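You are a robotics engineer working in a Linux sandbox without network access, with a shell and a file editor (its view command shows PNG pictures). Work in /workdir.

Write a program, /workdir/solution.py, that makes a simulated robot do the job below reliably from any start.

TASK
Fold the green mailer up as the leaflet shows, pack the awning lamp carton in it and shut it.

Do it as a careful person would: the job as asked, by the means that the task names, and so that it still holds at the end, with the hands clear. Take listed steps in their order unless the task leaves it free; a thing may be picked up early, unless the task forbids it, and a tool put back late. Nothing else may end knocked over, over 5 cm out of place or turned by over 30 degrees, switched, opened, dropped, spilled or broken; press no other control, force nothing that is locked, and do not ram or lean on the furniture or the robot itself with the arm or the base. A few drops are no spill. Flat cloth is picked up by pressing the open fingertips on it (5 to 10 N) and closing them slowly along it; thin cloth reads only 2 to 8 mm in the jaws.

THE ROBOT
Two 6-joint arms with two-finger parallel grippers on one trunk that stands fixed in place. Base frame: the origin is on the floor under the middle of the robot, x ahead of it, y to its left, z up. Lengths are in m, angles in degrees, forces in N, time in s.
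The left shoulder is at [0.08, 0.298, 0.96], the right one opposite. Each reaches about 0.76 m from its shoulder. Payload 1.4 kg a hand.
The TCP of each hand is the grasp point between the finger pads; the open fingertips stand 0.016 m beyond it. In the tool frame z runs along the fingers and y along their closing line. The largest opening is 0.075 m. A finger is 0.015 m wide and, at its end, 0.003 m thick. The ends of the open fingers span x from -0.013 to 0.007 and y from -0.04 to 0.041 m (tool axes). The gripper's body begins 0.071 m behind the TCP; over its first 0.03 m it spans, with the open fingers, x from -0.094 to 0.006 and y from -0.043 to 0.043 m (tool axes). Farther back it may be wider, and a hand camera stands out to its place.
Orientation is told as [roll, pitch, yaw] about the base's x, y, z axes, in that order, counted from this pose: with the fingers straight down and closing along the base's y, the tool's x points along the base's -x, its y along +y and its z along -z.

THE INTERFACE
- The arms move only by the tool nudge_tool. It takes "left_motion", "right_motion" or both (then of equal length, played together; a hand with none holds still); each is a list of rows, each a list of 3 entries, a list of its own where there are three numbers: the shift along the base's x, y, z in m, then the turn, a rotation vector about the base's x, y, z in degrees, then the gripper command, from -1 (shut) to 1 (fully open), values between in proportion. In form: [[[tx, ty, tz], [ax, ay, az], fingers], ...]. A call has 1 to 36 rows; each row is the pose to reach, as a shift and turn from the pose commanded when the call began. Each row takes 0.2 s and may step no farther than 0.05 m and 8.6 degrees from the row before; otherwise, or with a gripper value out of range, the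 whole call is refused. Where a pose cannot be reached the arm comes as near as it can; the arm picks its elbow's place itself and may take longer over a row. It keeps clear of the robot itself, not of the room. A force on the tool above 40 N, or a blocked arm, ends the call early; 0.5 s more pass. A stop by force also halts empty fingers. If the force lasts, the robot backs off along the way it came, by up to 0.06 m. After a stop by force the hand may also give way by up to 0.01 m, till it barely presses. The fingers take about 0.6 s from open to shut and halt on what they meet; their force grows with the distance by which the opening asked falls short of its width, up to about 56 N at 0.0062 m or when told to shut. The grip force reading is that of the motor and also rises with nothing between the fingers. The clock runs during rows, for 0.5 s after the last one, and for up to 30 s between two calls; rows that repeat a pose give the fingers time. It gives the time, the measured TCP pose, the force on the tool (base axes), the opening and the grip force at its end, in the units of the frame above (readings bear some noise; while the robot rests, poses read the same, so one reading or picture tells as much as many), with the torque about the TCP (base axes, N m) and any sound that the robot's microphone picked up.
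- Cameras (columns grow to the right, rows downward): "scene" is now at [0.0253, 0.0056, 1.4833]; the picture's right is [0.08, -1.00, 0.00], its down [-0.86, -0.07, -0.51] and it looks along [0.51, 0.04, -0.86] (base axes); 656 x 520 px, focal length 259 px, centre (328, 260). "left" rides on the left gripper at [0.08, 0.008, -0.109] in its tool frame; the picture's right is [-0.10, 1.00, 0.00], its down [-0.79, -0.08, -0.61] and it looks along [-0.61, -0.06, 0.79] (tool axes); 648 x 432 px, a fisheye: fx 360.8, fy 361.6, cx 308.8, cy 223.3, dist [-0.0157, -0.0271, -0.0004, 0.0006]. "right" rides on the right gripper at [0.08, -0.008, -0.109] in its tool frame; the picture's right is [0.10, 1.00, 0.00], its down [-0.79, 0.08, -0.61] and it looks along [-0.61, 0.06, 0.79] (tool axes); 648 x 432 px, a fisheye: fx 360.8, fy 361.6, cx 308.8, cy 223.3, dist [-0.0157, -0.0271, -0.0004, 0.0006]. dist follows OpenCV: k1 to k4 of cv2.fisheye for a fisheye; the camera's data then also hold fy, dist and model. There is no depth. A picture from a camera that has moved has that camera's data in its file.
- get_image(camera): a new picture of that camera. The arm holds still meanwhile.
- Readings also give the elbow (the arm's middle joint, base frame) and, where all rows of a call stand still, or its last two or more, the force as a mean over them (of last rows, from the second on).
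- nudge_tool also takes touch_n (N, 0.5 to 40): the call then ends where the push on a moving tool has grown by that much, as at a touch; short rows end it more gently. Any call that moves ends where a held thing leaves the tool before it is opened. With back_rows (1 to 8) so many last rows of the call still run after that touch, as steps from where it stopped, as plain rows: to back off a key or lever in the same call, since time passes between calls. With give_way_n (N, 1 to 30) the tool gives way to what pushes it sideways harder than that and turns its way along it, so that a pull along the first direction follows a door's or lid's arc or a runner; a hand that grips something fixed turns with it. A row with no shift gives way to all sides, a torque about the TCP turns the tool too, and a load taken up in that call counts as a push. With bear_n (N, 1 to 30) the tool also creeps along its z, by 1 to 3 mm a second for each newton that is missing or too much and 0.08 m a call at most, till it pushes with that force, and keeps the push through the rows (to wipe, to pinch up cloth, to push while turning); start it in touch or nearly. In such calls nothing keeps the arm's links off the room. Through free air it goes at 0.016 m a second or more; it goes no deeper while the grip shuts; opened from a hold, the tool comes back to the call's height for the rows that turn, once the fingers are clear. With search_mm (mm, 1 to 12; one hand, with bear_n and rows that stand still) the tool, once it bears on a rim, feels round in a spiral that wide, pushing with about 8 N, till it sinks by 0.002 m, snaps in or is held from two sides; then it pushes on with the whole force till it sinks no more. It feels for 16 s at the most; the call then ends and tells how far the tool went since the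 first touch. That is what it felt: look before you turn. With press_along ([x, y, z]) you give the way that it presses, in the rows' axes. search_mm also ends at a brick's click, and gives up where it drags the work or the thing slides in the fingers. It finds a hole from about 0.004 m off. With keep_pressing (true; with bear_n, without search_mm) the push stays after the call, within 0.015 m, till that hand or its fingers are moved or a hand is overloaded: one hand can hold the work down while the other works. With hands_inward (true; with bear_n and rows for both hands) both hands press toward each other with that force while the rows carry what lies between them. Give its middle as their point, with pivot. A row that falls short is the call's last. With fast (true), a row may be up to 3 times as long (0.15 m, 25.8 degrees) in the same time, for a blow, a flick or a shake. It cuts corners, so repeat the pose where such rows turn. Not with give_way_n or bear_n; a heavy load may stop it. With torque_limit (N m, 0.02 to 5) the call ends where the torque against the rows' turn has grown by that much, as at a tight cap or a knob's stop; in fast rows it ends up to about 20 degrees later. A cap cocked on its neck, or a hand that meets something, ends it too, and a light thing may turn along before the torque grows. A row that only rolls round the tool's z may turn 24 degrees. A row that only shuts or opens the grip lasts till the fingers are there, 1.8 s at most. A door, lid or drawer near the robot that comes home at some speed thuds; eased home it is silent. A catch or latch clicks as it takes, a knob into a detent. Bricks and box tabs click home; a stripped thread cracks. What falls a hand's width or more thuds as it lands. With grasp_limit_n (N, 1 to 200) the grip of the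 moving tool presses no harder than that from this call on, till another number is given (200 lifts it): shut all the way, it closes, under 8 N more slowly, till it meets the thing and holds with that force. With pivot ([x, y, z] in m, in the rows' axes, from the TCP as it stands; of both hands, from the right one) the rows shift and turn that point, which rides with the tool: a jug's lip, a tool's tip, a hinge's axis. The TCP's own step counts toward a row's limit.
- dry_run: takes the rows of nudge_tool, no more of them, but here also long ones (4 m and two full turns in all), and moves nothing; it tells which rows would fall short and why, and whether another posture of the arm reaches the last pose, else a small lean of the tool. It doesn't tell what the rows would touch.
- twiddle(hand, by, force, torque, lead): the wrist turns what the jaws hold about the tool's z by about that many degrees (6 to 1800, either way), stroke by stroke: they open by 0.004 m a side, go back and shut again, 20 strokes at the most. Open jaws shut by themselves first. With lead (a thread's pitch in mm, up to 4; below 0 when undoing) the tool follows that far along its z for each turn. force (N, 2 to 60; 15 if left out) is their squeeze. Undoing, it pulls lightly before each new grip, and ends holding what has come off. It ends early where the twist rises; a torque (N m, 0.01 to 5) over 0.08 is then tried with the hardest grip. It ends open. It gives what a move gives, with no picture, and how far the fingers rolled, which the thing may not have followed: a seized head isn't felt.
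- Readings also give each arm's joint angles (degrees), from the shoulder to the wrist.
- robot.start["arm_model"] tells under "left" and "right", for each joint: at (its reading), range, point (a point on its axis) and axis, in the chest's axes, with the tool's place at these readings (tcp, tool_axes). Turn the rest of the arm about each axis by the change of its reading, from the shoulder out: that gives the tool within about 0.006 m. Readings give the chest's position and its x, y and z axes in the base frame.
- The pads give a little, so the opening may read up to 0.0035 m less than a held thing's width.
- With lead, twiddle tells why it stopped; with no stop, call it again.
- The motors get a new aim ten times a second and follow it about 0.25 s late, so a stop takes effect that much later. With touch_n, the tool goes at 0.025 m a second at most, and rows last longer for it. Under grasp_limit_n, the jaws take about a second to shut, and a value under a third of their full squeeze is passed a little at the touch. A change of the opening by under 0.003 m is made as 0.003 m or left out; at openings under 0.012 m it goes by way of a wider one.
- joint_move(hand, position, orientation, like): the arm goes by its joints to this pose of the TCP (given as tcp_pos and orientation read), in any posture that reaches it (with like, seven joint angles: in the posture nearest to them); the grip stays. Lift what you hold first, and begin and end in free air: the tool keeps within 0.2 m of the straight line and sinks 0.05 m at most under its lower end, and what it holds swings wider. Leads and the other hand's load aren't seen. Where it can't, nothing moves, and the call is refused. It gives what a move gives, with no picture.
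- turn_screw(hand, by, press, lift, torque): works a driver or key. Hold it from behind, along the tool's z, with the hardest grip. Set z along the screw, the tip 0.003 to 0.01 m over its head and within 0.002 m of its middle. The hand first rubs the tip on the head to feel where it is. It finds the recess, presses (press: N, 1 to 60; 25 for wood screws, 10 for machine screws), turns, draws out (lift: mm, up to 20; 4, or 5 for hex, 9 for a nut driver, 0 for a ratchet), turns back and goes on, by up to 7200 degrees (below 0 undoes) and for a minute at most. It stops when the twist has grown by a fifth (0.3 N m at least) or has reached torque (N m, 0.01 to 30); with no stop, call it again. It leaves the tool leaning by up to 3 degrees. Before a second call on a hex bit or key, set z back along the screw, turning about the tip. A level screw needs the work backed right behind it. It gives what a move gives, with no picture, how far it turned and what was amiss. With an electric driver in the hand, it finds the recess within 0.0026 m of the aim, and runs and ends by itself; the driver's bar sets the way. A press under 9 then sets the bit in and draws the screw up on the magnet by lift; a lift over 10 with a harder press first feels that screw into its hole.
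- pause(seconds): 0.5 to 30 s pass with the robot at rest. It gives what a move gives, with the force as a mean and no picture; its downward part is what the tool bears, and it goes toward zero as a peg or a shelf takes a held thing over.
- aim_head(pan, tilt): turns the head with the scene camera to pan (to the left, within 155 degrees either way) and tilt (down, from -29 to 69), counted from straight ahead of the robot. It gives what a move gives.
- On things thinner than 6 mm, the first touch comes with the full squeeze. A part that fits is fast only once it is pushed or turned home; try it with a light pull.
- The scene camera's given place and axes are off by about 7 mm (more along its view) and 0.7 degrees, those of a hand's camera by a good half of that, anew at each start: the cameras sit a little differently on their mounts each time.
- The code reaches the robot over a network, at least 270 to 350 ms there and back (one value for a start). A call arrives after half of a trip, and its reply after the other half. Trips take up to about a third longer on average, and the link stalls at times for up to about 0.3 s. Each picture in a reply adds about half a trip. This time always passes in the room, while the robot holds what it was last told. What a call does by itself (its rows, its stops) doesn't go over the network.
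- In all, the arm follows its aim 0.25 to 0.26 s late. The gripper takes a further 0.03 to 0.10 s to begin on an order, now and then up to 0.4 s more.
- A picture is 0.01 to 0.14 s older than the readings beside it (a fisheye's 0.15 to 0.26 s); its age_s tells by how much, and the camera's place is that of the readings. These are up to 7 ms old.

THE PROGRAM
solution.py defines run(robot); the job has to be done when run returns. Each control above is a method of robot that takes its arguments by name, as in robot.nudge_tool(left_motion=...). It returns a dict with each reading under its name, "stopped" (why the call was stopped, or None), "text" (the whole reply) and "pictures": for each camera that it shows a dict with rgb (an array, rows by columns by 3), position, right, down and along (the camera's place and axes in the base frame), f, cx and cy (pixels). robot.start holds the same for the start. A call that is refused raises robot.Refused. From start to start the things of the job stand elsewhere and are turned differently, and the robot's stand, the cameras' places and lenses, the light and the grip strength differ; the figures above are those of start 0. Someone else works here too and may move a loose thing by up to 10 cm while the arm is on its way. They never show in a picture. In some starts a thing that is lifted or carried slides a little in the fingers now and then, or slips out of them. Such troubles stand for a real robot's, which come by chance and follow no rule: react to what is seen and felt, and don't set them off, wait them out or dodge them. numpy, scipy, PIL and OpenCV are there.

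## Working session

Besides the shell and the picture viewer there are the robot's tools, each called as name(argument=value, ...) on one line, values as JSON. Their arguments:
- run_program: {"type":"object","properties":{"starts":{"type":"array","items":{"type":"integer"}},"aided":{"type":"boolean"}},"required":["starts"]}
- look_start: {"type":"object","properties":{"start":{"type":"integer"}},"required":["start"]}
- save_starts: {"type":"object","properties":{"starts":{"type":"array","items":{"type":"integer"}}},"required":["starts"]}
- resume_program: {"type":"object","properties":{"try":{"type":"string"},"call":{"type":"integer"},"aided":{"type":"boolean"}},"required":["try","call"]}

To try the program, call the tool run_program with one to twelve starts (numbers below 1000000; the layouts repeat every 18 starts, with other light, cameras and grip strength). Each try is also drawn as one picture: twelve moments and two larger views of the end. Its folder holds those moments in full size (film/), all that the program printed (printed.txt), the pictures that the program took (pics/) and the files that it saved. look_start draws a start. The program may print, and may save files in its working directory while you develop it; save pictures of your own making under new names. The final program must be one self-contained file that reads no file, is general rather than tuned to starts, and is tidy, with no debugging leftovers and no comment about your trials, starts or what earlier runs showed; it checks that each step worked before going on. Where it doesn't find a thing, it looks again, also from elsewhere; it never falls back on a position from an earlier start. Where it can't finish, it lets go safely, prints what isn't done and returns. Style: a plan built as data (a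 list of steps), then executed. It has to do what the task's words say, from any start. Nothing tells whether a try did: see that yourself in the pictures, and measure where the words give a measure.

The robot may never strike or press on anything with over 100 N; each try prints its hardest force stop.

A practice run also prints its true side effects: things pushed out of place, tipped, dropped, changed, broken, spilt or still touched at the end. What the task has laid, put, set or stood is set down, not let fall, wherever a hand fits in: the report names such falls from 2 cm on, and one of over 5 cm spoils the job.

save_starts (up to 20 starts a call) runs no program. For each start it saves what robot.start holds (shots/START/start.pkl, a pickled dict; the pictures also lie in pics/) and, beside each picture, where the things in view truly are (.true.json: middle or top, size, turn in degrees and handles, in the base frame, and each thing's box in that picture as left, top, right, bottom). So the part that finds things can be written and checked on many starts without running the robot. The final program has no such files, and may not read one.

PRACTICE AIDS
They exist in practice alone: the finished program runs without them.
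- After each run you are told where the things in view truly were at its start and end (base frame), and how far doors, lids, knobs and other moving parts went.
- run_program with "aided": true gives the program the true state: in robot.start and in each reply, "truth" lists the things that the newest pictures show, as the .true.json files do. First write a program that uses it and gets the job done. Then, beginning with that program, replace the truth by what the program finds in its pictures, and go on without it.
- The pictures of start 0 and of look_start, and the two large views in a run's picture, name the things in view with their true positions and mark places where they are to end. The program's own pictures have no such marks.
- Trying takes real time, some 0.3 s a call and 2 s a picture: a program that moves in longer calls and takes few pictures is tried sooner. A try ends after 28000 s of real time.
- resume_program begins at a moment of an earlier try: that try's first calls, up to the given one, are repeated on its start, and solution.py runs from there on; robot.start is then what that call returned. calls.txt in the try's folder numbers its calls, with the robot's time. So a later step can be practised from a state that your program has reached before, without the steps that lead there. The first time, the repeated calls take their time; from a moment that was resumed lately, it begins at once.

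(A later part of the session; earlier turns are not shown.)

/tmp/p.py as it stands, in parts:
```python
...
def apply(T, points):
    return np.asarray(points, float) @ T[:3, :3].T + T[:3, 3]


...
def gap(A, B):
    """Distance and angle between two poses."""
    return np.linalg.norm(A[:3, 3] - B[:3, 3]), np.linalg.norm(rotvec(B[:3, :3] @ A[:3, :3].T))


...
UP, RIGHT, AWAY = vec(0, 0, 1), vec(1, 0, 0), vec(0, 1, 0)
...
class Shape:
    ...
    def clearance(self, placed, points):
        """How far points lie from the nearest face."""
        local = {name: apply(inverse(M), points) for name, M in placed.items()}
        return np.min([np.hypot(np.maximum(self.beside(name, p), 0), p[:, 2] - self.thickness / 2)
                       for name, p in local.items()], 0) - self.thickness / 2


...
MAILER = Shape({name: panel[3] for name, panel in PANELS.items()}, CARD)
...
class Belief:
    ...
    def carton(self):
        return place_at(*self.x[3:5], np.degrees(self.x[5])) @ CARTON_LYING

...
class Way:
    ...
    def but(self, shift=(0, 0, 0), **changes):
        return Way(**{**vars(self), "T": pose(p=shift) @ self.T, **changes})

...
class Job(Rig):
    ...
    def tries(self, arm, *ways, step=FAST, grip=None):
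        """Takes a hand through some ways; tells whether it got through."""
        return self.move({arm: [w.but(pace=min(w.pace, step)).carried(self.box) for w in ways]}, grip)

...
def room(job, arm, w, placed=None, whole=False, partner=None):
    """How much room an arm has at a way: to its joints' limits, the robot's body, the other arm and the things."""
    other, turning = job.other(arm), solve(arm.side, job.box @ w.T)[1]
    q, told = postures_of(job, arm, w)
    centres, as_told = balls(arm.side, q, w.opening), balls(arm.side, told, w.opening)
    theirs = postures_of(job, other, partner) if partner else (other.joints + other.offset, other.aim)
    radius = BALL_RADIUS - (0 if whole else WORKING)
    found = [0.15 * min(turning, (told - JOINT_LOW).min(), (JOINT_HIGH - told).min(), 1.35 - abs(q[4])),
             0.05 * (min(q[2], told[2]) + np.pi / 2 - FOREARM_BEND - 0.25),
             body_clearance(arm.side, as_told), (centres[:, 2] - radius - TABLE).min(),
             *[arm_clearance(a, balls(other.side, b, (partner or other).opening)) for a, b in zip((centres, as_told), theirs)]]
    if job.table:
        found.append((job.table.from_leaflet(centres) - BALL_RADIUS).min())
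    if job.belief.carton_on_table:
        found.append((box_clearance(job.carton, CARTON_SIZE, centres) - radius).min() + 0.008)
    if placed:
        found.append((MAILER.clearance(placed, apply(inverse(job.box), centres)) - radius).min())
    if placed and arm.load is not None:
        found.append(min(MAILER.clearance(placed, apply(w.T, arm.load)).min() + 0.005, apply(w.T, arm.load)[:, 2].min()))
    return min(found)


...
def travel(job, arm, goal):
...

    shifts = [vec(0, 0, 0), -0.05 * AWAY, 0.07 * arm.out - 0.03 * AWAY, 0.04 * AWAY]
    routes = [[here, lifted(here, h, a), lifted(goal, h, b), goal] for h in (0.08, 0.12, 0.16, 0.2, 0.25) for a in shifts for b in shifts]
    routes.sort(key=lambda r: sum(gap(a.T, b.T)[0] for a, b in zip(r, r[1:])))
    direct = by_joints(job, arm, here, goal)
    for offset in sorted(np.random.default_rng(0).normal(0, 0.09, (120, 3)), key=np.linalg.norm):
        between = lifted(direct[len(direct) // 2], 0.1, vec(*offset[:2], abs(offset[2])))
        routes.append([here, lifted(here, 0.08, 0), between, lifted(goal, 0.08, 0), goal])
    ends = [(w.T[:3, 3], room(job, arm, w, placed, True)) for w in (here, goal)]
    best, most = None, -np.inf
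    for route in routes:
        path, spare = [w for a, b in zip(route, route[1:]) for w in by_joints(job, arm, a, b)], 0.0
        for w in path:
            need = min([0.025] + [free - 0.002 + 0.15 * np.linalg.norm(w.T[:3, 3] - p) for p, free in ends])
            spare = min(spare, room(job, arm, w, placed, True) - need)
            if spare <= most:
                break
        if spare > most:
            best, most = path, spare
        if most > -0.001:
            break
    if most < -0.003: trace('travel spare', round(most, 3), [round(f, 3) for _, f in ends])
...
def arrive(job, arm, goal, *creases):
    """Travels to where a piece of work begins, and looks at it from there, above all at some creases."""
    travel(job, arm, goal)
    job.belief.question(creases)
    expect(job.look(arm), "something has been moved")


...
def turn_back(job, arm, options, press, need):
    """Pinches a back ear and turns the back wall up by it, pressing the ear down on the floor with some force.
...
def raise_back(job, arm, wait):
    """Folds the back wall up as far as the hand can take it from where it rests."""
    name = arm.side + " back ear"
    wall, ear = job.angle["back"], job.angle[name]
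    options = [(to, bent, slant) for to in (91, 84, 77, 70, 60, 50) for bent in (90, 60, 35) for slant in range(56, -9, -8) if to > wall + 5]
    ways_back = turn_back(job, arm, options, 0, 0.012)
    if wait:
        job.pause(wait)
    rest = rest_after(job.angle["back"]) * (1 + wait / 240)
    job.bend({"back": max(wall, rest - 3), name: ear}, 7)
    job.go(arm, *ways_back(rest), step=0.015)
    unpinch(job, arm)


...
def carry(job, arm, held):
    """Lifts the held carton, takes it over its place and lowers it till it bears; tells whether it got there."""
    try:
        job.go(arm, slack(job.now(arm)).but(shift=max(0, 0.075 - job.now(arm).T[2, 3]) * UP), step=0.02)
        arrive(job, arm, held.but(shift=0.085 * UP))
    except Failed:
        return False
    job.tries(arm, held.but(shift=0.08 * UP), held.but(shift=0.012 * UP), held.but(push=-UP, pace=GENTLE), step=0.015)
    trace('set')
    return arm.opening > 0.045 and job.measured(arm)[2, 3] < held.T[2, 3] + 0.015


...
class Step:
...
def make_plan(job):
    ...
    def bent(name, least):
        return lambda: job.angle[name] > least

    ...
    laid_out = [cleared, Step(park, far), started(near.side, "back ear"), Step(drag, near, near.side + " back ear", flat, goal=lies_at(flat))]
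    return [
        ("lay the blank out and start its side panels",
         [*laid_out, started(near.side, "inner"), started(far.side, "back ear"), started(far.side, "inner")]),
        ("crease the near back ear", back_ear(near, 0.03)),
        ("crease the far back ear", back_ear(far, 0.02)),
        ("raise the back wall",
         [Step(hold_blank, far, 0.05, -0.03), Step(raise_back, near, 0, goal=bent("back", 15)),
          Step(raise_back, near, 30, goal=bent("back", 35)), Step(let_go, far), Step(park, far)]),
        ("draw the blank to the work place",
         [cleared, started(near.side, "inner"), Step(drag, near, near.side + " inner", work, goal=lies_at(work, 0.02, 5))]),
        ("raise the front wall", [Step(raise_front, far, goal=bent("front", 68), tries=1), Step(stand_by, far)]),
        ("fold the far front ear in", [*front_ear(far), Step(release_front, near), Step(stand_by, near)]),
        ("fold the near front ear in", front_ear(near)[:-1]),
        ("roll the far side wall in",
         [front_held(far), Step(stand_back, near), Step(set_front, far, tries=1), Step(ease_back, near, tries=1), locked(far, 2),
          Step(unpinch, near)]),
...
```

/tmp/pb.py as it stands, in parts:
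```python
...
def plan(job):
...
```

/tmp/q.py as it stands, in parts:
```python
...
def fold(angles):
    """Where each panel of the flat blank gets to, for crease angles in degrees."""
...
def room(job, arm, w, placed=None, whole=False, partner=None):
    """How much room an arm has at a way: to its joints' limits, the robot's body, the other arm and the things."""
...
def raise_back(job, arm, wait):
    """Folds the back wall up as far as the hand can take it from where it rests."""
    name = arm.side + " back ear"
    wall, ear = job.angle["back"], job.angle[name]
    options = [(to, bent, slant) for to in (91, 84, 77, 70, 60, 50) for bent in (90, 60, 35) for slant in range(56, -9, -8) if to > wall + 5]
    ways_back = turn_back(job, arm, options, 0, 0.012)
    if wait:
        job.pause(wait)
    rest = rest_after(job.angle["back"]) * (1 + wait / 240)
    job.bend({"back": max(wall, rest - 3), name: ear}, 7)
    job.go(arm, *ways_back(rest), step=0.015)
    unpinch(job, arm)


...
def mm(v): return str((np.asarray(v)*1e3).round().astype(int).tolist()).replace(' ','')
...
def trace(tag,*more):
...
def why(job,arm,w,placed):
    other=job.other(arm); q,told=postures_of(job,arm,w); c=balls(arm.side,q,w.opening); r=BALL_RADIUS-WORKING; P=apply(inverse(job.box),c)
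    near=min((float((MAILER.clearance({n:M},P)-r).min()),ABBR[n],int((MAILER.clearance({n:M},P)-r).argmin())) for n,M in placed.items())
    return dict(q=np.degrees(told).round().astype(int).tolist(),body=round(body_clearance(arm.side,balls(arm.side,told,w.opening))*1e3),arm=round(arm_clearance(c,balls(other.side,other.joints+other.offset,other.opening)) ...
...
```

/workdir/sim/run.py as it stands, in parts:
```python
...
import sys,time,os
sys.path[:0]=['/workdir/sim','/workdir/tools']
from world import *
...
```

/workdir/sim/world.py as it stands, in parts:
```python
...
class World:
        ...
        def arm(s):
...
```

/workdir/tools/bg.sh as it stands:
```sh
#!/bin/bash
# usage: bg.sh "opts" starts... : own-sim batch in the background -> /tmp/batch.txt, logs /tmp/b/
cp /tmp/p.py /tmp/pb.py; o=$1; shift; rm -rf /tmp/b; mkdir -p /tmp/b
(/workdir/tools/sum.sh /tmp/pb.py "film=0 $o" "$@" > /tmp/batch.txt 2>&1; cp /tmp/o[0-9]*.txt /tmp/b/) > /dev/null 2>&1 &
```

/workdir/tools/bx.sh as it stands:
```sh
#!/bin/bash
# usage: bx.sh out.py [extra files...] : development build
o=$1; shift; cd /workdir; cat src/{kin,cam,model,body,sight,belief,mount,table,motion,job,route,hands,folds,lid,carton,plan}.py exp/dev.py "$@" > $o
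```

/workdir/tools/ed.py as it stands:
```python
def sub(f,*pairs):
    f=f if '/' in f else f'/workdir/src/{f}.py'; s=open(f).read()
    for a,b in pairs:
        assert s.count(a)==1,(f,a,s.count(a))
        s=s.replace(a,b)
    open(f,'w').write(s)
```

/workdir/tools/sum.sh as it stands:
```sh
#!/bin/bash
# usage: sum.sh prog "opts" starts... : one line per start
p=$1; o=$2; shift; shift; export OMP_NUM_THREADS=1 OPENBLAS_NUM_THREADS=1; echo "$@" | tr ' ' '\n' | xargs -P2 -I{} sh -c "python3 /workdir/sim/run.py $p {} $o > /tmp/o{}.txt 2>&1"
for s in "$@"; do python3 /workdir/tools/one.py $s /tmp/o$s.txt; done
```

```bash
cd /workdir; python3 - <<'E'
import sys; sys.path.insert(0,'/workdir/tools')
from ed import sub
sub('src/folds.py',("turn_back(job, arm, options, 0, 0.012)","turn_back(job, arm, options, 0, 0.007)"))
sub('src/plan.py',('goal=bent("back", 35)','goal=bent("back", 31)'))
E
tools/bx.sh /tmp/p.py; time tools/sum.sh /tmp/p.py "film=0 frm=3 upto=5" 1 8; grep "stands\|let go" /tmp/o1.txt /tmp/o8.txt | cut -c1-150; python3 sim/run.py /tmp/p.py 7 frm=12 upto=13 film=0 contacts=1 | cut -c1-200 | head -50
```

```text
1 OK lid=-3 flap=1 LW=-0 RW=-2 carton [433,56,16] -113 313s |  
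8 OK lid=-1 flap=-0 LW=2 RW=2 carton [410,232,16] 132 300s |  
/tmp/o1.txt:  stands (60, 90, 0) [149] 235s @387,-159,-90 l[-51,-31,6]w2 r[105,52,44]w2 back=60 lid=-7 RBE=90
/tmp/o1.txt:  let go [151] 239s @387,-160,-90 l[-51,-31,6]w2 r[104,51,118]w30 back=23 lid=-4
/tmp/o1.txt:  stands (77, 90, 24) [159] 252s @386,-161,-91 l[-51,-32,6]w2 r[105,40,36]w2 back=78 RBE=90
/tmp/o1.txt:  let go [162] 287s @386,-162,-91 l[-52,-32,6]w2 r[107,47,121]w30 back=39 RO=0
/tmp/o8.txt:  stands (70, 60, 16) [136] 222s @295,207,-86 l[-122,49,38]w2 r[50,-32,6]w2 back=70 lid=-6 LBE=60
/tmp/o8.txt:  let go [138] 227s @295,207,-87 l[-149,61,113]w30 r[50,-32,6]w2 back=31 LBE=73
/tmp/o8.txt:  stands (84, 35, 32) [146] 239s @303,206,-87 l[-136,47,34]w2 r[52,-32,6]w2 back=85 lid=1 LBE=36 LI=20 RBE=91 RI=19
/tmp/o8.txt:  let go [149] 274s @304,207,-86 l[-164,58,112]w30 r[54,-33,6]w0 back=45 LBE=50
      plan left right 0.0 [(0.345, 0.17, -90), (0.41, 0.17, -90)]
STAGE 12 pack the carton
== pack r [357] 699s @365,145,-109  front=90 back=90 lid=-4 flap=56 LFE=90 LBE=90 LO=90 LT=90 LI=90 LW=101 RFE=90 RBE=90 RO=90 RT=90 RI=90 RW=96
       floor|table:0.7
      packing -0.157
      aside -0.054
    look 359 r [531,143] box[0,-2]+0 carton[-4,1]+0 r[-3,-1,-2]  
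    look 362 r [531,150] box[0,-2]+0 carton[-2,3]+0 r[-3,1,-2]  
== pack r [364] 711s @365,145,-109  
       floor|table:0.7
      packing -0.071
      aside 0.014
    look 365 r [531,160] box[0,-2]+0 carton[-4,2]+0 r[-3,-2,-1]  
  taken [369] 719s @365,145,-109 r[150,405,18]w60 
       floor|table:0.7
    look 371 r [469,233] box[1,-2]+0 r[-1,0,1]  
  set [374] 728s @365,145,-109 r[410,101,16]w52 
       floor|table:0.7
    look 375 r [615,401] box[2,-2]+0 carton[3,2]+0 r[-4,0,-1]  
== pack r [377] 730s @365,145,-109  
       floor|table:0.7
      packing 0.002
    look 378 r [596,312] box[2,-2]+0 carton[3,3]-0 r[-4,-1,-1]  
  taken [382] 737s @365,145,-109 r[404,104,13]w52 
       floor|table:0.7
    look 384 r [300,257] box[2,-2]-0 r[-2,1,-1]  MOVED
   TEXT 388 right hand SHORT: row 9 (row 9: right: out of reach [ 57.  77. -76. -33.  -1.  -3.]; short by 0.000 m and 0.0 degrees)
   TEXT 389 right hand SHORT: row 1 (row 1: right: out of reach [ 57.  77. -76. -35.  -1.  -3.]; short by 0.000 m and 0.0 degrees)
   TEXT 390 right hand SHORT: row 1 (row 1: right: out of reach [ 58.  77. -76. -37.  -1.  -4.]; short by 0.000 m and 0.0 degrees)
   TEXT 391 right hand SHORT: row 1 (row 1: right: out of reach [ 58.  77. -76. -36.  -1.  -4.]; short by 0.000 m and 0.0 degrees)
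    look 391 r [283,204] box[1,-2]+0 r[-1,2,-1]  MOVED
   TEXT 394 right hand SHORT: row 1 (row 1: right: out of reach [ 58.  77. -76. -36.  -1.  -4.]; short by 0.000 m and 0.0 degrees)
   TEXT 395 right hand SHORT: row 1 (row 1: right: out of reach [ 58.  77. -76. -36.  -1.  -4.]; short by 0.000 m and 0.0 degrees)
    look 396 r [479,217] box[1,-2]-0 r[-2,2,1] RW:99/89 MOVED
pack: the carton has slipped from the jaws
    look 399 r [655,441] box[1,-3]-0 carton[2,1]+0 r[-4,3,-3] RW:99/89 
== pack r [401] 761s @454,255,-88  lid=-7 RW=89
       floor|table:0.8
      packing -0.006
      aside 0.032
    look 402 r [612,393] box[1,-3]-0 carton[2,1]+0 r[-3,2,-2] RW:98/89 
  taken [406] 768s @454,255,-88 r[379,-12,17]w52 
       floor|table:0.7
    look 408 r [481,169] box[1,-3]-0 r[-3,3,0] RW:99/89 
  set [411] 777s @454,255,-88 r[482,-123,17]w52 
       floor|table:0.7
    look 412 r [581,328] box[1,-3]-0 carton[0,3]+0 r[-3,2,-1] RW:99/89 
== pack r [414] 779s @454,255,-88  
       floor|table:0.7
      packing -0.005
real	0m28.525s
user	0m53.895s
sys	0m0.814s
```

```bash
cd /workdir; python3 - <<'E'
import sys; sys.path.insert(0,'/workdir/tools')
from ed import sub
sub('src/folds.py',("for bent in (90, 60, 35)","for bent in (90, 72)"))
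E
cat > /tmp/x1.py <<'E'
_tr=travel
def travel(job,arm,goal):
    if arm.load is None or job.attempt<2: return _tr(job,arm,goal)
    go=job.go
    def go2(arm,*ways,**k):
        for w in ways:
            go(arm,w); trace('p',mm(w.T[:3,3]),round(room(job,arm,w,fold(job.angle),True)*1e3),why(job,arm,w,fold(job.angle))['card'])
        raise KeyError
    job.go=go2; _tr(job,arm,goal)
E
tools/bx.sh /tmp/q.py /tmp/x1.py; python3 sim/run.py /tmp/q.py 7 frm=12 upto=13 contacts=1 "view=dict(eye=(.2,-.6,.4),at=(0.15,.02,.13),f=330)" keep=12 | cut -c1-200 | sed -n 22,60p
```

```text
      packing 0.002
    look 378 r [596,312] box[2,-2]+0 carton[3,3]-0 r[-4,-1,-1]  
  taken [382] 737s @365,145,-109 r[404,104,13]w52 
       floor|table:0.7
  p [408,82,90] 35 (247, 'back', 10) [384] 740s @365,145,-109 r[406,84,76]w52 
       floor|table:0.7
  p [408,65,105] 29 (248, 'back', 10) [385] 741s @365,145,-109 r[406,66,90]w52 
       floor|table:0.7
  p [408,49,120] 32 (250, 'back', 10) [386] 742s @365,145,-109 r[406,49,104]w52 
       floor|table:0.7
  p [369,38,120] 27 (213, 'back', 3) [387] 743s @365,145,-109 r[368,38,104]w52 
       floor|table:0.7
  p [330,27,120] 31 (175, 'back', 3) [388] 744s @365,145,-109 r[329,28,104]w52 
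       floor|table:0.7
  p [291,16,120] 45 (145, 'flap', 3) [389] 745s @365,145,-109 r[291,17,105]w52 
       floor|table:0.7
  p [252,5,120] 49 (111, 'flap', 3) [390] 746s @365,145,-109 r[252,7,105]w52 
       floor|table:0.7
  p [213,-6,120] 33 (79, 'flap', 27) [391] 747s @365,145,-109 r[213,-3,106]w52 
       floor|table:0.7
  p [175,-17,120] 7 (49, 'flap', 27) [392] 748s @365,145,-109 r[173,-13,106]w52 
       floor|table:0.7
  p [136,-28,120] 7 (25, 'flap', 11) [393] 750s @372,173,-110 r[165,-20,106]w52 RW=100
       floor|table:1.0
  p [97,-39,120] 15 (15, 'flap', 11) [394] 750s @383,208,-110 r[163,-28,106]w52 
       floor|table:1.0
  p [73,-29,117] 5 (5, 'flap', 11) [395] 752s @397,226,-107 r[159,-32,104]w52 
       floor|table:0.5
  p [50,-19,115] -6 (-6, 'flap', 11) [396] 753s @403,232,-106 r[142,-29,102]w52 
       floor|table:0.7
  p [27,-9,112] -13 (-13, 'flap', 11) [397] 754s @403,232,-106 r[119,-18,100]w52 
       floor|table:0.7
ine 2116, in do_step
    step.action(job, step.arm, *step.arguments)
    ~~~~~~~~~~~^^^^^^^^^^^^^^^^^^^^^^^^^^^^^^^^
  File "/tmp/q.py", line 1959, in pack
    move_carton(job, arm, *move)
    ~~~~~~~~~~~^^^^^^^^^^^^^^^^^
  File "/tmp/q.py", line 1889, in move_carton
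```

View /workdir/out/film.png

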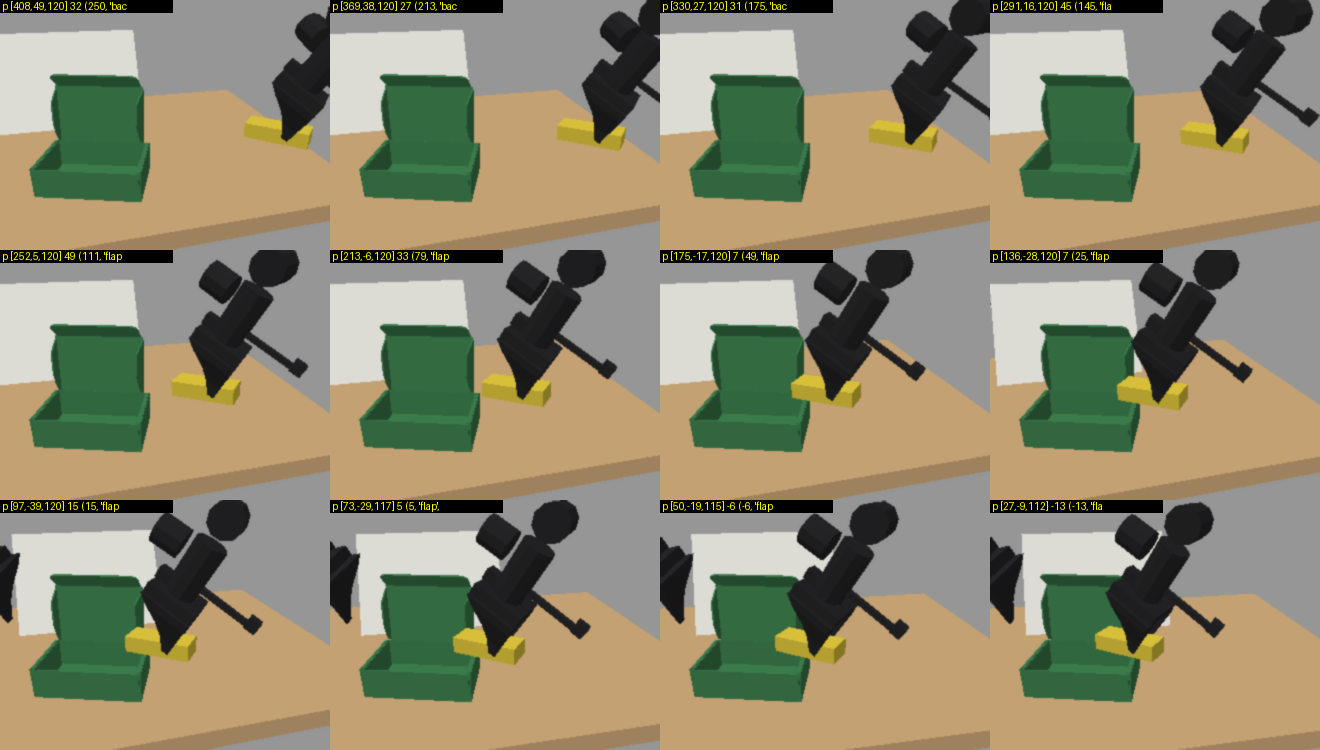

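```bash
cd /workdir; python3 - <<'E'
import sys; sys.path.insert(0,'/workdir/tools')
from ed import sub
sub('src/route.py',("need = min([0.025] + [free - 0.002 + 0.15 * np.linalg.norm(w.T[:3, 3] - p) for p, free in ends])",
 "need = min(np.interp(gap(w.T, T)[0], (0, 0.04, 0.15), (min(free, 0.027) - 0.002, np.clip(free + 0.004, 0.006, 0.025), 0.025)) for T, free in ends)"),
 ("ends = [(w.T[:3, 3], room","ends = [(w.T, room"),
 ("min(MAILER.clearance(placed, apply(w.T, arm.load)).min() + 0.005,","min(MAILER.clearance(placed, apply(w.T, arm.load)).min(),"))
sub('src/carton.py',("arrive(job, arm, held.but(shift=0.085 * UP))","arrive(job, arm, held.but(shift=0.09 * UP - 0.03 * AWAY))"),
 ("job.tries(arm, held.but(shift=0.08 * UP), held.but(shift=0.012 * UP)","job.tries(arm, held.but(shift=0.075 * UP - 0.006 * AWAY), held.but(shift=0.012 * UP)"))
E
tools/bx.sh /tmp/p.py; python3 sim/run.py /tmp/p.py 7 frm=12 "view=dict(eye=(.3,-.45,.35),at=(0,.02,.13),f=420)" keep=12 | cut -c1-200 | sed -n 19,70p
```

```text
    look 379 r [593,338] box[2,-2]+0 carton[2,3]-0 r[-4,-1,-1]  
  taken [383] 739s @365,145,-109 r[401,110,16]w52 
    look 385 r [268,64] box[2,-2]-0 r[-1,2,0]  
  set [388] 748s @365,145,-109 r[22,-5,18]w52 
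  packed 0.85 [-2.  4.] [391] 754s @365,145,-109  
    look 391 r [475,358] box[2,-2]-0 r[-3,0,0]  
STAGE 13 shut the lid
== close_lid l [393] 754s @365,145,-109  
    look 395 l [437,130] box[3,-2]-0 l[0,2,-2]  
  lowered (-0.02, 14, 18) (120, 45, 0.005) [398] 767s @365,145,-109 l[20,-33,152]w45 lid=41 flap=72
    look 400 r [330,210] box[3,-2]-0 r[-4,0,-1]  
  backs [403] 776s @365,145,-109 l[20,-33,151]w45 r[27,79,55]w0 
  turned [404] 780s @366,144,-109 l[20,-32,118]w41 r[26,72,55]w0 lid=55 flap=106
  entered [405] 784s @368,144,-110 l[19,-41,86]w45 r[26,71,56]w0 lid=70
  shut [407] 789s @359,147,-111 l[21,-65,59]w60 r[23,78,56]w0 lid=91 flap=89
    look 412 rl [440,414,382] box[3,-2]+0 r[-2,0,1] l[1,2,-1] lid:87/91 
    look 415 l [442,384] box[3,-1]-0 l[1,2,-1] lid:87/91 
The mailer is folded, packed and shut.
END front=89 back=90 lid=91 flap=88 LO=90 LI=90 LW=101 RO=90 RI=90 RW=97 carton [4,0,19] 162 840s

sim 840 real 42 {'k': 1.11, 'mu_f': 0.61, 'mu_c': 0.48, 'sett': 0.58}
```

View /workdir/out/film.png

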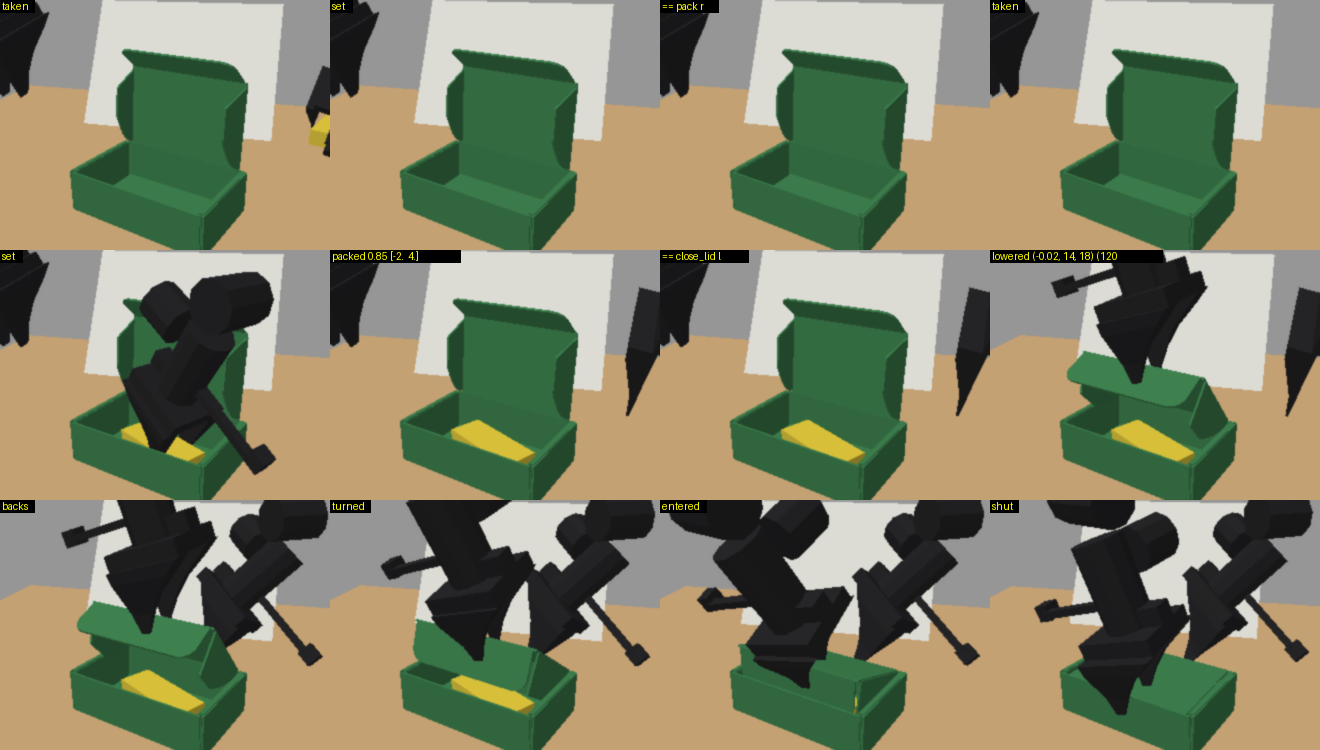

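```bash
cd /workdir; printf "RECOVERIES=3; LIMIT=1250; PICS=('lowered','entered','shut')\n" > /tmp/cfg.py; tools/bx.sh solution.py /tmp/cfg.py; tools/bx.sh /tmp/p.py; sed -i 's#(/workdir/tools/sum.sh#(nice -n 19 /workdir/tools/sum.sh#' tools/bg.sh; tools/bg.sh "recover=3" 0 1 2 3 4 5 6 7 8 9 10 11 12 13 14 15 16 17
```

```text
(no output)
```

run_program(starts=[0,1,2,3,4,5,6,7,8,10,13,15], aided=true)

```text
start 0: the program ran to its end; ended at 1003 s after 480 calls; force stops 0; side effects: none; picture: runs/042_start0/film.png
truly, at the start (base frame, m): green mailer middle [0.394, 0.272, 0.741], turned -82.0 degrees; awning lamp carton middle [0.582, -0.269, 0.756], turned -59.0 degrees; green mailer inside top [0.398, 0.273, 0.743], turned -82.0 degrees; green mailer front wall middle [0.297, 0.259, 0.741], turned to 0.0 degrees (shut 90.0, open 0.0); green mailer left front ear middle [0.279, 0.393, 0.741], turned to -0.0 degrees (shut 90.0, open 0.0); green mailer right front ear middle [0.316, 0.125, 0.741], turned to -0.0 degrees (shut 90.0, open 0.0); green mailer left outer wall middle [0.374, 0.411, 0.741], turned to 0.0 degrees (shut 90.0, open 0.0); green mailer left wall top middle [0.37, 0.445, 0.741], turned to 0.0 degrees (shut 90.0, open 0.0); green mailer right outer wall middle [0.413, 0.134, 0.741], turned to 0.0 degrees (shut 90.0, open 0.0); green mailer back wall middle [0.491, 0.286, 0.741], turned to -0.0 degrees (shut 90.0, open 0.0); green mailer left inner wall middle [0.365, 0.479, 0.741], turned to 0.0 degrees (shut 90.0, open 0.0); green mailer right wall top middle [0.418, 0.099, 0.741], turned to 0.0 degrees (shut 90.0, open 0.0); green mailer left back ear middle [0.471, 0.419, 0.741], turned to 0.0 degrees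 (shut 90.0, open 0.0); green mailer right inner wall middle [0.422, 0.065, 0.741], turned to 0.0 degrees (shut 90.0, open 0.0); drill bit middle [0.515, -0.16, 0.743], turned -7.0 degrees; green mailer right back ear middle [0.508, 0.152, 0.741], turned to 0.0 degrees (shut 90.0, open 0.0)
truly, at the end (base frame, m): green mailer left wall top middle [0.363, 0.253, 0.804], turned to 92.5 degrees (shut 90.0, open 0.0); green mailer left outer wall middle [0.364, 0.257, 0.773], turned to 89.6 degrees (shut 90.0, open 0.0); green mailer left inner wall middle [0.363, 0.25, 0.773], turned to 86.8 degrees (shut 90.0, open 0.0); green mailer left lid wing middle [0.361, 0.24, 0.779], turned to 102.9 degrees (shut 90.0, open 0.0); green mailer front wall middle [0.276, 0.164, 0.773], turned to 89.3 degrees (shut 90.0, open 0.0); green mailer tuck flap middle [0.28, 0.163, 0.772], turned to 88.0 degrees (shut 90.0, open 0.0); green mailer lid middle [0.343, 0.15, 0.802], turned to 91.5 degrees (shut 90.0, open 0.0)
truly, parts that move: green mailer front wall turns from 90 (shut) to 0 (open) degrees: 0 at the start, 0 to 159.1 on the way, 89.3 at the end; green mailer left front ear turns from 90 (shut) to 0 (open) degrees: -0 at the start, -72 to 172 on the way, 89.6 at the end; green mailer right front ear turns from 90 (shut) to 0 (open) degrees: -0 at the start, -73.1 to 0.2 on the way, -68.3 at the end; green mailer left outer wall turns from 90 (shut) to 0 (open) degrees: 0 at the start, 0 to 95.8 on the way, 89.6 at the end; green mailer left wall top turns from 90 (shut) to 0 (open) degrees: 0 at the start, -0.4 to 93.8 on the way, 92.5 at the end; green mailer right outer wall turns from 90 (shut) to 0 (open) degrees: 0 at the start, 0 to 90.4 on the way, 89.5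 at the end; green mailer back wall turns from 90 (shut) to 0 (open) degrees: -0 at the start, -0.4 to 91.2 on the way, 90.6 at the end; green mailer left inner wall turns from 90 (shut) to 0 (open) degrees: 0 at the start, 0 to 110.9 on the way, 86.8 at the end

start 1: the program ran to its end; ended at 988 s after 487 calls; force stops 0; side effects: none; picture: runs/042_start1/film.png
truly, at the start (base frame, m): green mailer middle [0.399, -0.088, 0.741], turned -133.0 degrees; awning lamp carton middle [0.488, -0.597, 0.756], turned 157.0 degrees; green mailer inside top [0.402, -0.09, 0.743], turned -133.0 degrees; drill bit middle [0.322, -0.407, 0.743], turned -52.0 degrees; green mailer left front ear middle [0.419, 0.077, 0.741], turned to -0.0 degrees (shut 90.0, open 0.0); green mailer right inner wall middle [0.257, -0.242, 0.741], turned to 0.0 degrees (shut 90.0, open 0.0); green mailer left inner wall middle [0.54, 0.066, 0.741], turned to 0.0 degrees (shut 90.0, open 0.0); green mailer right wall top middle [0.28, -0.216, 0.741], turned to 0.0 degrees (shut 90.0, open 0.0); green mailer left wall top middle [0.517, 0.041, 0.741], turned to 0.0 degrees (shut 90.0, open 0.0); green mailer front wall middle [0.327, -0.021, 0.741], turned to 0.0 degrees (shut 90.0, open 0.0); green mailer right back ear middle [0.379, -0.252, 0.741], turned to 0.0 degrees (shut 90.0, open 0.0); green mailer left outer wall middle [0.493, 0.015, 0.741], turned to 0.0 degrees (shut 90.0, open 0.0); green mailer right lid wing middle [0.461, -0.309, 0.741], turned to 0.0 degrees (shut 90.0, open 0.0); green mailer right outer wall middle [0.304, -0.191, 0.741], turned to 0.0 degrees (shut 90.0, open 0.0)
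truly, at the end (base frame, m): drill bit middle [0.322, -0.407, 0.743], turned -52.0 degrees; green mailer right wall top middle [0.421, -0.235, 0.805], turned to 90.3 degrees (shut 90.0, open 0.0); green mailer right outer wall middle [0.423, -0.238, 0.773], turned to 89.6 degrees (shut 90.0, open 0.0); green mailer right lid wing middle [0.418, -0.228, 0.779], turned to 89.1 degrees (shut 90.0, open 0.0); green mailer right inner wall middle [0.42, -0.231, 0.773], turned to 89.1 degrees (shut 90.0, open 0.0); green mailer front wall middle [0.317, -0.167, 0.773], turned to 89.2 degrees (shut 90.0, open 0.0); green mailer tuck flap middle [0.32, -0.166, 0.772], turned to 88.7 degrees (shut 90.0, open 0.0); green mailer lid middle [0.378, -0.139, 0.802], turned to 90.9 degrees (shut 90.0, open 0.0)
truly, parts that move: green mailer left front ear turns from 90 (shut) to 0 (open) degrees: -0 at the start, -72.3 to 0.3 on the way, -68 at the end; green mailer right inner wall turns from 90 (shut) to 0 (open) degrees: 0 at the start, 0 to 111.2 on the way, 89.1 at the end; green mailer left inner wall turns from 90 (shut) to 0 (open) degrees: 0 at the start, 0 to 110.1 on the way, 85.7 at the end; green mailer right wall top turns from 90 (shut) to 0 (open) degrees: 0 at the start, -0.2 to 90.5 on the way, 90.3 at the end; green mailer left wall top turns from 90 (shut) to 0 (open) degrees: 0 at the start, -0.1 to 94.9 on the way, 93.6 at the end; green mailer front wall turns from 90 (shut) to 0 (open) degrees: 0 at the start, 0 to 157.7 on the way, 89.2 at the end; green mailer right back ear turns from 90 (shut) to 0 (open) degrees: 0 at the start, 0 to 172 on the way, 89.6 at the end; green mailer left outer wall turns from 90 (shut) to 0 (open) degrees: 0 at the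 start, -0.6 to 91.8 on the way, 89.6 at the end

start 2: the program ran to its end; ended at 1019 s after 514 calls; force stops 1, the hardest at 40 N; side effects: none; picture: runs/042_start2/film.png
truly, at the start (base frame, m): green mailer middle [0.342, 0.139, 0.741], turned -78.0 degrees; awning lamp carton middle [0.614, -0.012, 0.756], turned 179.0 degrees; green mailer inside top [0.346, 0.139, 0.743], turned -78.0 degrees; green mailer left outer wall middle [0.314, 0.276, 0.741], turned to 0.0 degrees (shut 90.0, open 0.0); green mailer left wall top middle [0.308, 0.31, 0.741], turned to 0.0 degrees (shut 90.0, open 0.0); green mailer left back ear middle [0.41, 0.29, 0.741], turned to 0.0 degrees (shut 90.0, open 0.0); green mailer left front ear middle [0.221, 0.251, 0.741], turned to -0.0 degrees (shut 90.0, open 0.0); green mailer left inner wall middle [0.301, 0.344, 0.741], turned to 0.0 degrees (shut 90.0, open 0.0); green mailer back wall middle [0.439, 0.158, 0.741], turned to -0.0 degrees (shut 90.0, open 0.0); green mailer front wall middle [0.247, 0.119, 0.741], turned to 0.0 degrees (shut 90.0, open 0.0); green mailer left lid wing middle [0.51, 0.296, 0.741], turned to 0.0 degrees (shut 90.0, open 0.0); green mailer lid middle [0.533, 0.177, 0.741], turned to -0.0 degrees (shut 90.0, open 0.0); green mailer right outer wall middle [0.37, 0.001, 0.741], turned to 0.0 degrees (shut 90.0, open 0.0); green mailer right back ear middle [0.464, 0.026, 0.741], turned to 0.0 degrees (shut 90.0, open 0.0); green mailer right front ear middle [0.274, -0.013, 0.741], turned to -0.0 degrees (shut 90.0, open 0.0); green mailer right wall top middle [0.377, -0.033, 0.741], turned to 0.0 degrees (shut 90.0, open 0.0)
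truly, at the end (base frame, m): green mailer left wall top middle [0.389, 0.231, 0.804], turned to 90.6 degrees (shut 90.0, open 0.0); green mailer left outer wall middle [0.39, 0.234, 0.773], turned to 89.6 degrees (shut 90.0, open 0.0); green mailer left inner wall middle [0.388, 0.227, 0.773], turned to 88.7 degrees (shut 90.0, open 0.0); green mailer left lid wing middle [0.385, 0.218, 0.779], turned to 102.8 degrees (shut 90.0, open 0.0); green mailer front wall middle [0.294, 0.15, 0.773], turned to 89.4 degrees (shut 90.0, open 0.0); green mailer tuck flap middle [0.297, 0.149, 0.772], turned to 88.1 degrees (shut 90.0, open 0.0); green mailer lid middle [0.359, 0.13, 0.802], turned to 91.5 degrees (shut 90.0, open 0.0)
truly, parts that move: green mailer left outer wall turns from 90 (shut) to 0 (open) degrees: 0 at the start, 0 to 95 on the way, 89.6 at the end; green mailer left wall top turns from 90 (shut) to 0 (open) degrees: 0 at the start, -0.2 to 98.5 on the way, 90.6 at the end; green mailer left back ear turns from 90 (shut) to 0 (open) degrees: 0 at the start, 0 to 170.1 on the way, 89.6 at the end; green mailer left front ear turns from 90 (shut) to 0 (open) degrees: -0 at the start, -59.4 to 172 on the way, 89.6 at the end; green mailer left inner wall turns from 90 (shut) to 0 (open) degrees: 0 at the start, 0 to 110.2 on the way, 88.7 at the end; green mailer back wall turns from 90 (shut) to 0 (open) degrees: -0 at the start, -0.5 to 91.2 on the way, 90.6 at the end; green mailer front wall turns from 90 (shut) to 0 (open) degrees: 0 at the start, 0 to 155.2 on the way, 89.4 at the end; green mailer left lid wing turns from 90 (shut) to 0 (open) degrees: 0 at the start, 0 to 172 on the way, 102.8 at the end

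start 3: the program ran to its end; ended at 581 s after 307 calls; force stops 0; side effects: none; picture: runs/042_start3/film.png
truly, at the start (base frame, m): green mailer middle [0.388, 0.231, 0.741], turned -101.0 degrees; awning lamp carton middle [0.63, -0.025, 0.756], turned -13.0 degrees; green mailer inside top [0.392, 0.23, 0.743], turned -101.0 degrees; green mailer left front ear middle [0.318, 0.381, 0.741], turned to -0.0 degrees (shut 90.0, open 0.0); green mailer left outer wall middle [0.414, 0.369, 0.741], turned to 0.0 degrees (shut 90.0, open 0.0); green mailer left wall top middle [0.42, 0.403, 0.741], turned to 0.0 degrees (shut 90.0, open 0.0); green mailer left inner wall middle [0.426, 0.437, 0.741], turned to 0.0 degrees (shut 90.0, open 0.0); green mailer front wall middle [0.292, 0.249, 0.741], turned to 0.0 degrees (shut 90.0, open 0.0); green mailer left back ear middle [0.508, 0.346, 0.741], turned to 0.0 degrees (shut 90.0, open 0.0); green mailer back wall middle [0.484, 0.213, 0.741], turned to -0.0 degrees (shut 90.0, open 0.0); green mailer left lid wing middle [0.603, 0.314, 0.741], turned to 0.0 degrees (shut 90.0, open 0.0); drill bit middle [0.515, -0.16, 0.743], turned -7.0 degrees; green mailer right front ear middle [0.268, 0.116, 0.741], turned to -0.0 degrees (shut 90.0, open 0.0); green mailer lid middle [0.579, 0.195, 0.741], turned to -0.0 degrees (shut 90.0, open 0.0); green mailer right outer wall middle [0.362, 0.093, 0.741], turned to 0.0 degrees (shut 90.0, open 0.0); green mailer right back ear middle [0.458, 0.081, 0.741], turned to 0.0 degrees (shut 90.0, open 0.0)
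truly, at the end (base frame, m): green mailer middle [0.498, 0.133, 0.741], turned -91.0 degrees; awning lamp carton middle [0.328, -0.231, 0.756], turned -49.0 degrees; green mailer inside top [0.502, 0.132, 0.743], turned -91.0 degrees; green mailer left front ear middle [0.418, 0.266, 0.771], turned to -29.1 degrees (shut 90.0, open 0.0); green mailer left inner wall middle [0.503, 0.339, 0.754], turned to 21.7 degrees (shut 90.0, open 0.0); green mailer left wall top middle [0.502, 0.307, 0.742], turned to 1.0 degrees (shut 90.0, open 0.0); green mailer left outer wall middle [0.501, 0.273, 0.742], turned to 0.4 degrees (shut 90.0, open 0.0)
truly, parts that move: green mailer left front ear turns from 90 (shut) to 0 (open) degrees: -0 at the start, -65.4 to 0.1 on the way, -29.1 at the end; green mailer left outer wall turns from 90 (shut) to 0 (open) degrees: 0 at the start, 0 to 1.8 on the way, 0.4 at the end; green mailer left wall top turns from 90 (shut) to 0 (open) degrees: 0 at the start, -1.5 to 5.6 on the way, 1 at the end; green mailer left inner wall turns from 90 (shut) to 0 (open) degrees: 0 at the start, 0 to 50.2 on the way, 21.7 at the end; green mailer front wall turns from 90 (shut) to 0 (open) degrees: 0 at the start, 0 to 157 on the way, 85.9 at the end; green mailer left back ear turns from 90 (shut) to 0 (open) degrees: 0 at the start, 0 to 172 on the way, 89.7 at the end; green mailer back wall turns from 90 (shut) to 0 (open) degrees: -0 at the start, -0.2 to 83.7 on the way, 36.5 at the end; green mailer left lid wing turns from 90 (shut) to 0 (open) degrees: 0 at the start, 0 to 0.1 on the way, 0.1 at the end

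start 4: the program ran to its end; ended at 541 s after 277 calls; force stops 1, the hardest at 40 N; side effects: none; picture: runs/042_start4/film.png
truly, at the start (base frame, m): green mailer middle [0.422, 0.079, 0.741], turned -110.0 degrees; awning lamp carton middle [0.738, -0.245, 0.756], turned -81.0 degrees; green mailer inside top [0.426, 0.078, 0.743], turned -110.0 degrees; green mailer front wall middle [0.33, 0.112, 0.741], turned to 0.0 degrees (shut 90.0, open 0.0); green mailer left front ear middle [0.376, 0.239, 0.741], turned to -0.0 degrees (shut 90.0, open 0.0); green mailer right front ear middle [0.286, -0.016, 0.741], turned to -0.0 degrees (shut 90.0, open 0.0); green mailer left outer wall middle [0.469, 0.211, 0.741], turned to 0.0 degrees (shut 90.0, open 0.0); green mailer right outer wall middle [0.376, -0.053, 0.741], turned to 0.0 degrees (shut 90.0, open 0.0); green mailer left wall top middle [0.481, 0.244, 0.741], turned to 0.0 degrees (shut 90.0, open 0.0); green mailer back wall middle [0.515, 0.046, 0.741], turned to -0.0 degrees (shut 90.0, open 0.0); green mailer right wall top middle [0.364, -0.086, 0.741], turned to 0.0 degrees (shut 90.0, open 0.0); green mailer left inner wall middle [0.492, 0.276, 0.741], turned to 0.0 degrees (shut 90.0, open 0.0); green mailer left back ear middle [0.559, 0.174, 0.741], turned to 0.0 degrees (shut 90.0, open 0.0); green mailer right inner wall middle [0.352, -0.118, 0.741], turned to 0.0 degrees (shut 90.0, open 0.0); green mailer right back ear middle [0.468, -0.08, 0.741], turned to 0.0 degrees (shut 90.0, open 0.0); green mailer lid middle [0.606, 0.014, 0.741], turned to -0.0 degrees (shut 90.0, open 0.0)
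truly, at the end (base frame, m): green mailer middle [0.477, 0.145, 0.741], turned -97.0 degrees; awning lamp carton middle [0.738, -0.245, 0.756], turned -81.0 degrees; green mailer inside top [0.481, 0.144, 0.743], turned -97.0 degrees; green mailer left front ear middle [0.409, 0.285, 0.77], turned to -30.0 degrees (shut 90.0, open 0.0); green mailer left inner wall middle [0.502, 0.35, 0.754], turned to 20.3 degrees (shut 90.0, open 0.0); green mailer left wall top middle [0.498, 0.318, 0.742], turned to 1.1 degrees (shut 90.0, open 0.0); green mailer left outer wall middle [0.494, 0.284, 0.742], turned to 0.7 degrees (shut 90.0, open 0.0); green mailer front wall middle [0.408, 0.153, 0.773], turned to 83.4 degrees (shut 90.0, open 0.0)
truly, parts that move: green mailer front wall turns from 90 (shut) to 0 (open) degrees: 0 at the start, 0 to 157.8 on the way, 83.4 at the end; green mailer left front ear turns from 90 (shut) to 0 (open) degrees: -0 at the start, -67.7 to 1.1 on the way, -30 at the end; green mailer right front ear turns from 90 (shut) to 0 (open) degrees: -0 at the start, -67.7 to 0.4 on the way, -37.5 at the end; green mailer left outer wall turns from 90 (shut) to 0 (open) degrees: 0 at the start, 0 to 1.8 on the way, 0.7 at the end; green mailer right outer wall turns from 90 (shut) to 0 (open) degrees: 0 at the start, -0.2 to 1.4 on the way, 0.1 at the end; green mailer left wall top turns from 90 (shut) to 0 (open) degrees: 0 at the start, -1.4 to 7.2 on the way, 1.1 at the end; green mailer back wall turns from 90 (shut) to 0 (open) degrees: -0 at the start, -0 to 83 on the way, 35.7 at the end; green mailer right wall top turns from 90 (shut) to 0 (open) degrees: 0 at the start, -0.4 to 4.4 on the way, -0.4 at the end

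start 5: the program ran to its end; ended at 1204 s after 624 calls; force stops 1, the hardest at 40 N; side effects: none; picture: runs/042_start5/film.png
truly, at the start (base frame, m): green mailer middle [0.271, 0.166, 0.741], turned -77.0 degrees; awning lamp carton middle [0.522, -0.092, 0.756], turned 15.0 degrees; green mailer inside top [0.275, 0.167, 0.743], turned -77.0 degrees; green mailer left outer wall middle [0.239, 0.303, 0.741], turned to 0.0 degrees (shut 90.0, open 0.0); green mailer left back ear middle [0.335, 0.319, 0.741], turned to 0.0 degrees (shut 90.0, open 0.0); green mailer left wall top middle [0.232, 0.337, 0.741], turned to 0.0 degrees (shut 90.0, open 0.0); green mailer left inner wall middle [0.224, 0.37, 0.741], turned to 0.0 degrees (shut 90.0, open 0.0); green mailer back wall middle [0.366, 0.188, 0.741], turned to -0.0 degrees (shut 90.0, open 0.0); green mailer left front ear middle [0.146, 0.276, 0.741], turned to -0.0 degrees (shut 90.0, open 0.0); green mailer left lid wing middle [0.435, 0.328, 0.741], turned to 0.0 degrees (shut 90.0, open 0.0); green mailer front wall middle [0.175, 0.144, 0.741], turned to 0.0 degrees (shut 90.0, open 0.0); green mailer lid middle [0.46, 0.21, 0.741], turned to -0.0 degrees (shut 90.0, open 0.0); green mailer right back ear middle [0.395, 0.056, 0.741], turned to 0.0 degrees (shut 90.0, open 0.0); green mailer right outer wall middle [0.302, 0.03, 0.741], turned to 0.0 degrees (shut 90.0, open 0.0); green mailer tuck flap middle [0.551, 0.23, 0.741], turned to -0.0 degrees (shut 90.0, open 0.0); green mailer right front ear middle [0.206, 0.013, 0.741], turned to -0.0 degrees (shut 90.0, open 0.0)
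truly, at the end (base frame, m): green mailer middle [0.365, 0.145, 0.741], turned -108.0 degrees; awning lamp carton middle [0.341, -0.255, 0.756], turned -14.0 degrees; green mailer inside top [0.369, 0.144, 0.743], turned -108.0 degrees; green mailer left wall top middle [0.398, 0.245, 0.804], turned to 93.6 degrees (shut 90.0, open 0.0); green mailer left lid wing middle [0.434, 0.219, 0.871], turned to 103.0 degrees (shut 90.0, open 0.0); green mailer left outer wall middle [0.399, 0.248, 0.773], turned to 89.6 degrees (shut 90.0, open 0.0); green mailer left inner wall middle [0.397, 0.241, 0.773], turned to 85.7 degrees (shut 90.0, open 0.0); drill bit middle [0.415, -0.16, 0.743], turned -7.0 degrees; green mailer left back ear middle [0.433, 0.234, 0.771], turned to 89.6 degrees (shut 90.0, open 0.0); green mailer tuck flap middle [0.406, 0.132, 0.951], turned to 53.2 degrees (shut 90.0, open 0.0); green mailer lid middle [0.427, 0.125, 0.869], turned to -0.6 degrees (shut 90.0, open 0.0); green mailer front wall middle [0.302, 0.166, 0.773], turned to 90.0 degrees (shut 90.0, open 0.0); green mailer back wall middle [0.428, 0.124, 0.773], turned to 90.8 degrees (shut 90.0, open 0.0); green mailer right lid wing middle [0.376, 0.045, 0.871], turned to 103.2 degrees (shut 90.0, open 0.0); green mailer right wall top middle [0.332, 0.045, 0.805], turned to 89.9 degrees (shut 90.0, open 0.0); green mailer right outer wall middle [0.331, 0.042, 0.773], turned to 89.5 degrees (shut 90.0, open 0.0)
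truly, parts that move: green mailer left outer wall turns from 90 (shut) to 0 (open) degrees: 0 at the start, 0 to 97.3 on the way, 89.6 at the end; green mailer left back ear turns from 90 (shut) to 0 (open) degrees: 0 at the start, 0 to 172 on the way, 89.6 at the end; green mailer left wall top turns from 90 (shut) to 0 (open) degrees: 0 at the start, -0.3 to 94.9 on the way, 93.6 at the end; green mailer left inner wall turns from 90 (shut) to 0 (open) degrees: 0 at the start, 0 to 110.5 on the way, 85.7 at the end; green mailer back wall turns from 90 (shut) to 0 (open) degrees: -0 at the start, -0.4 to 91.2 on the way, 90.8 at the end; green mailer left front ear turns from 90 (shut) to 0 (open) degrees: -0 at the start, -70.8 to 172 on the way, 89.6 at the end; green mailer left lid wing turns from 90 (shut) to 0 (open) degrees: 0 at the start, 0 to 172 on the way, 103 at the end; green mailer front wall turns from 90 (shut) to 0 (open) degrees: 0 at the start, 0 to 158.7 on the way, 90 at the end

start 6: the program ran to its end; ended at 538 s after 281 calls; force stops 0; side effects: none; picture: runs/042_start6/film.png
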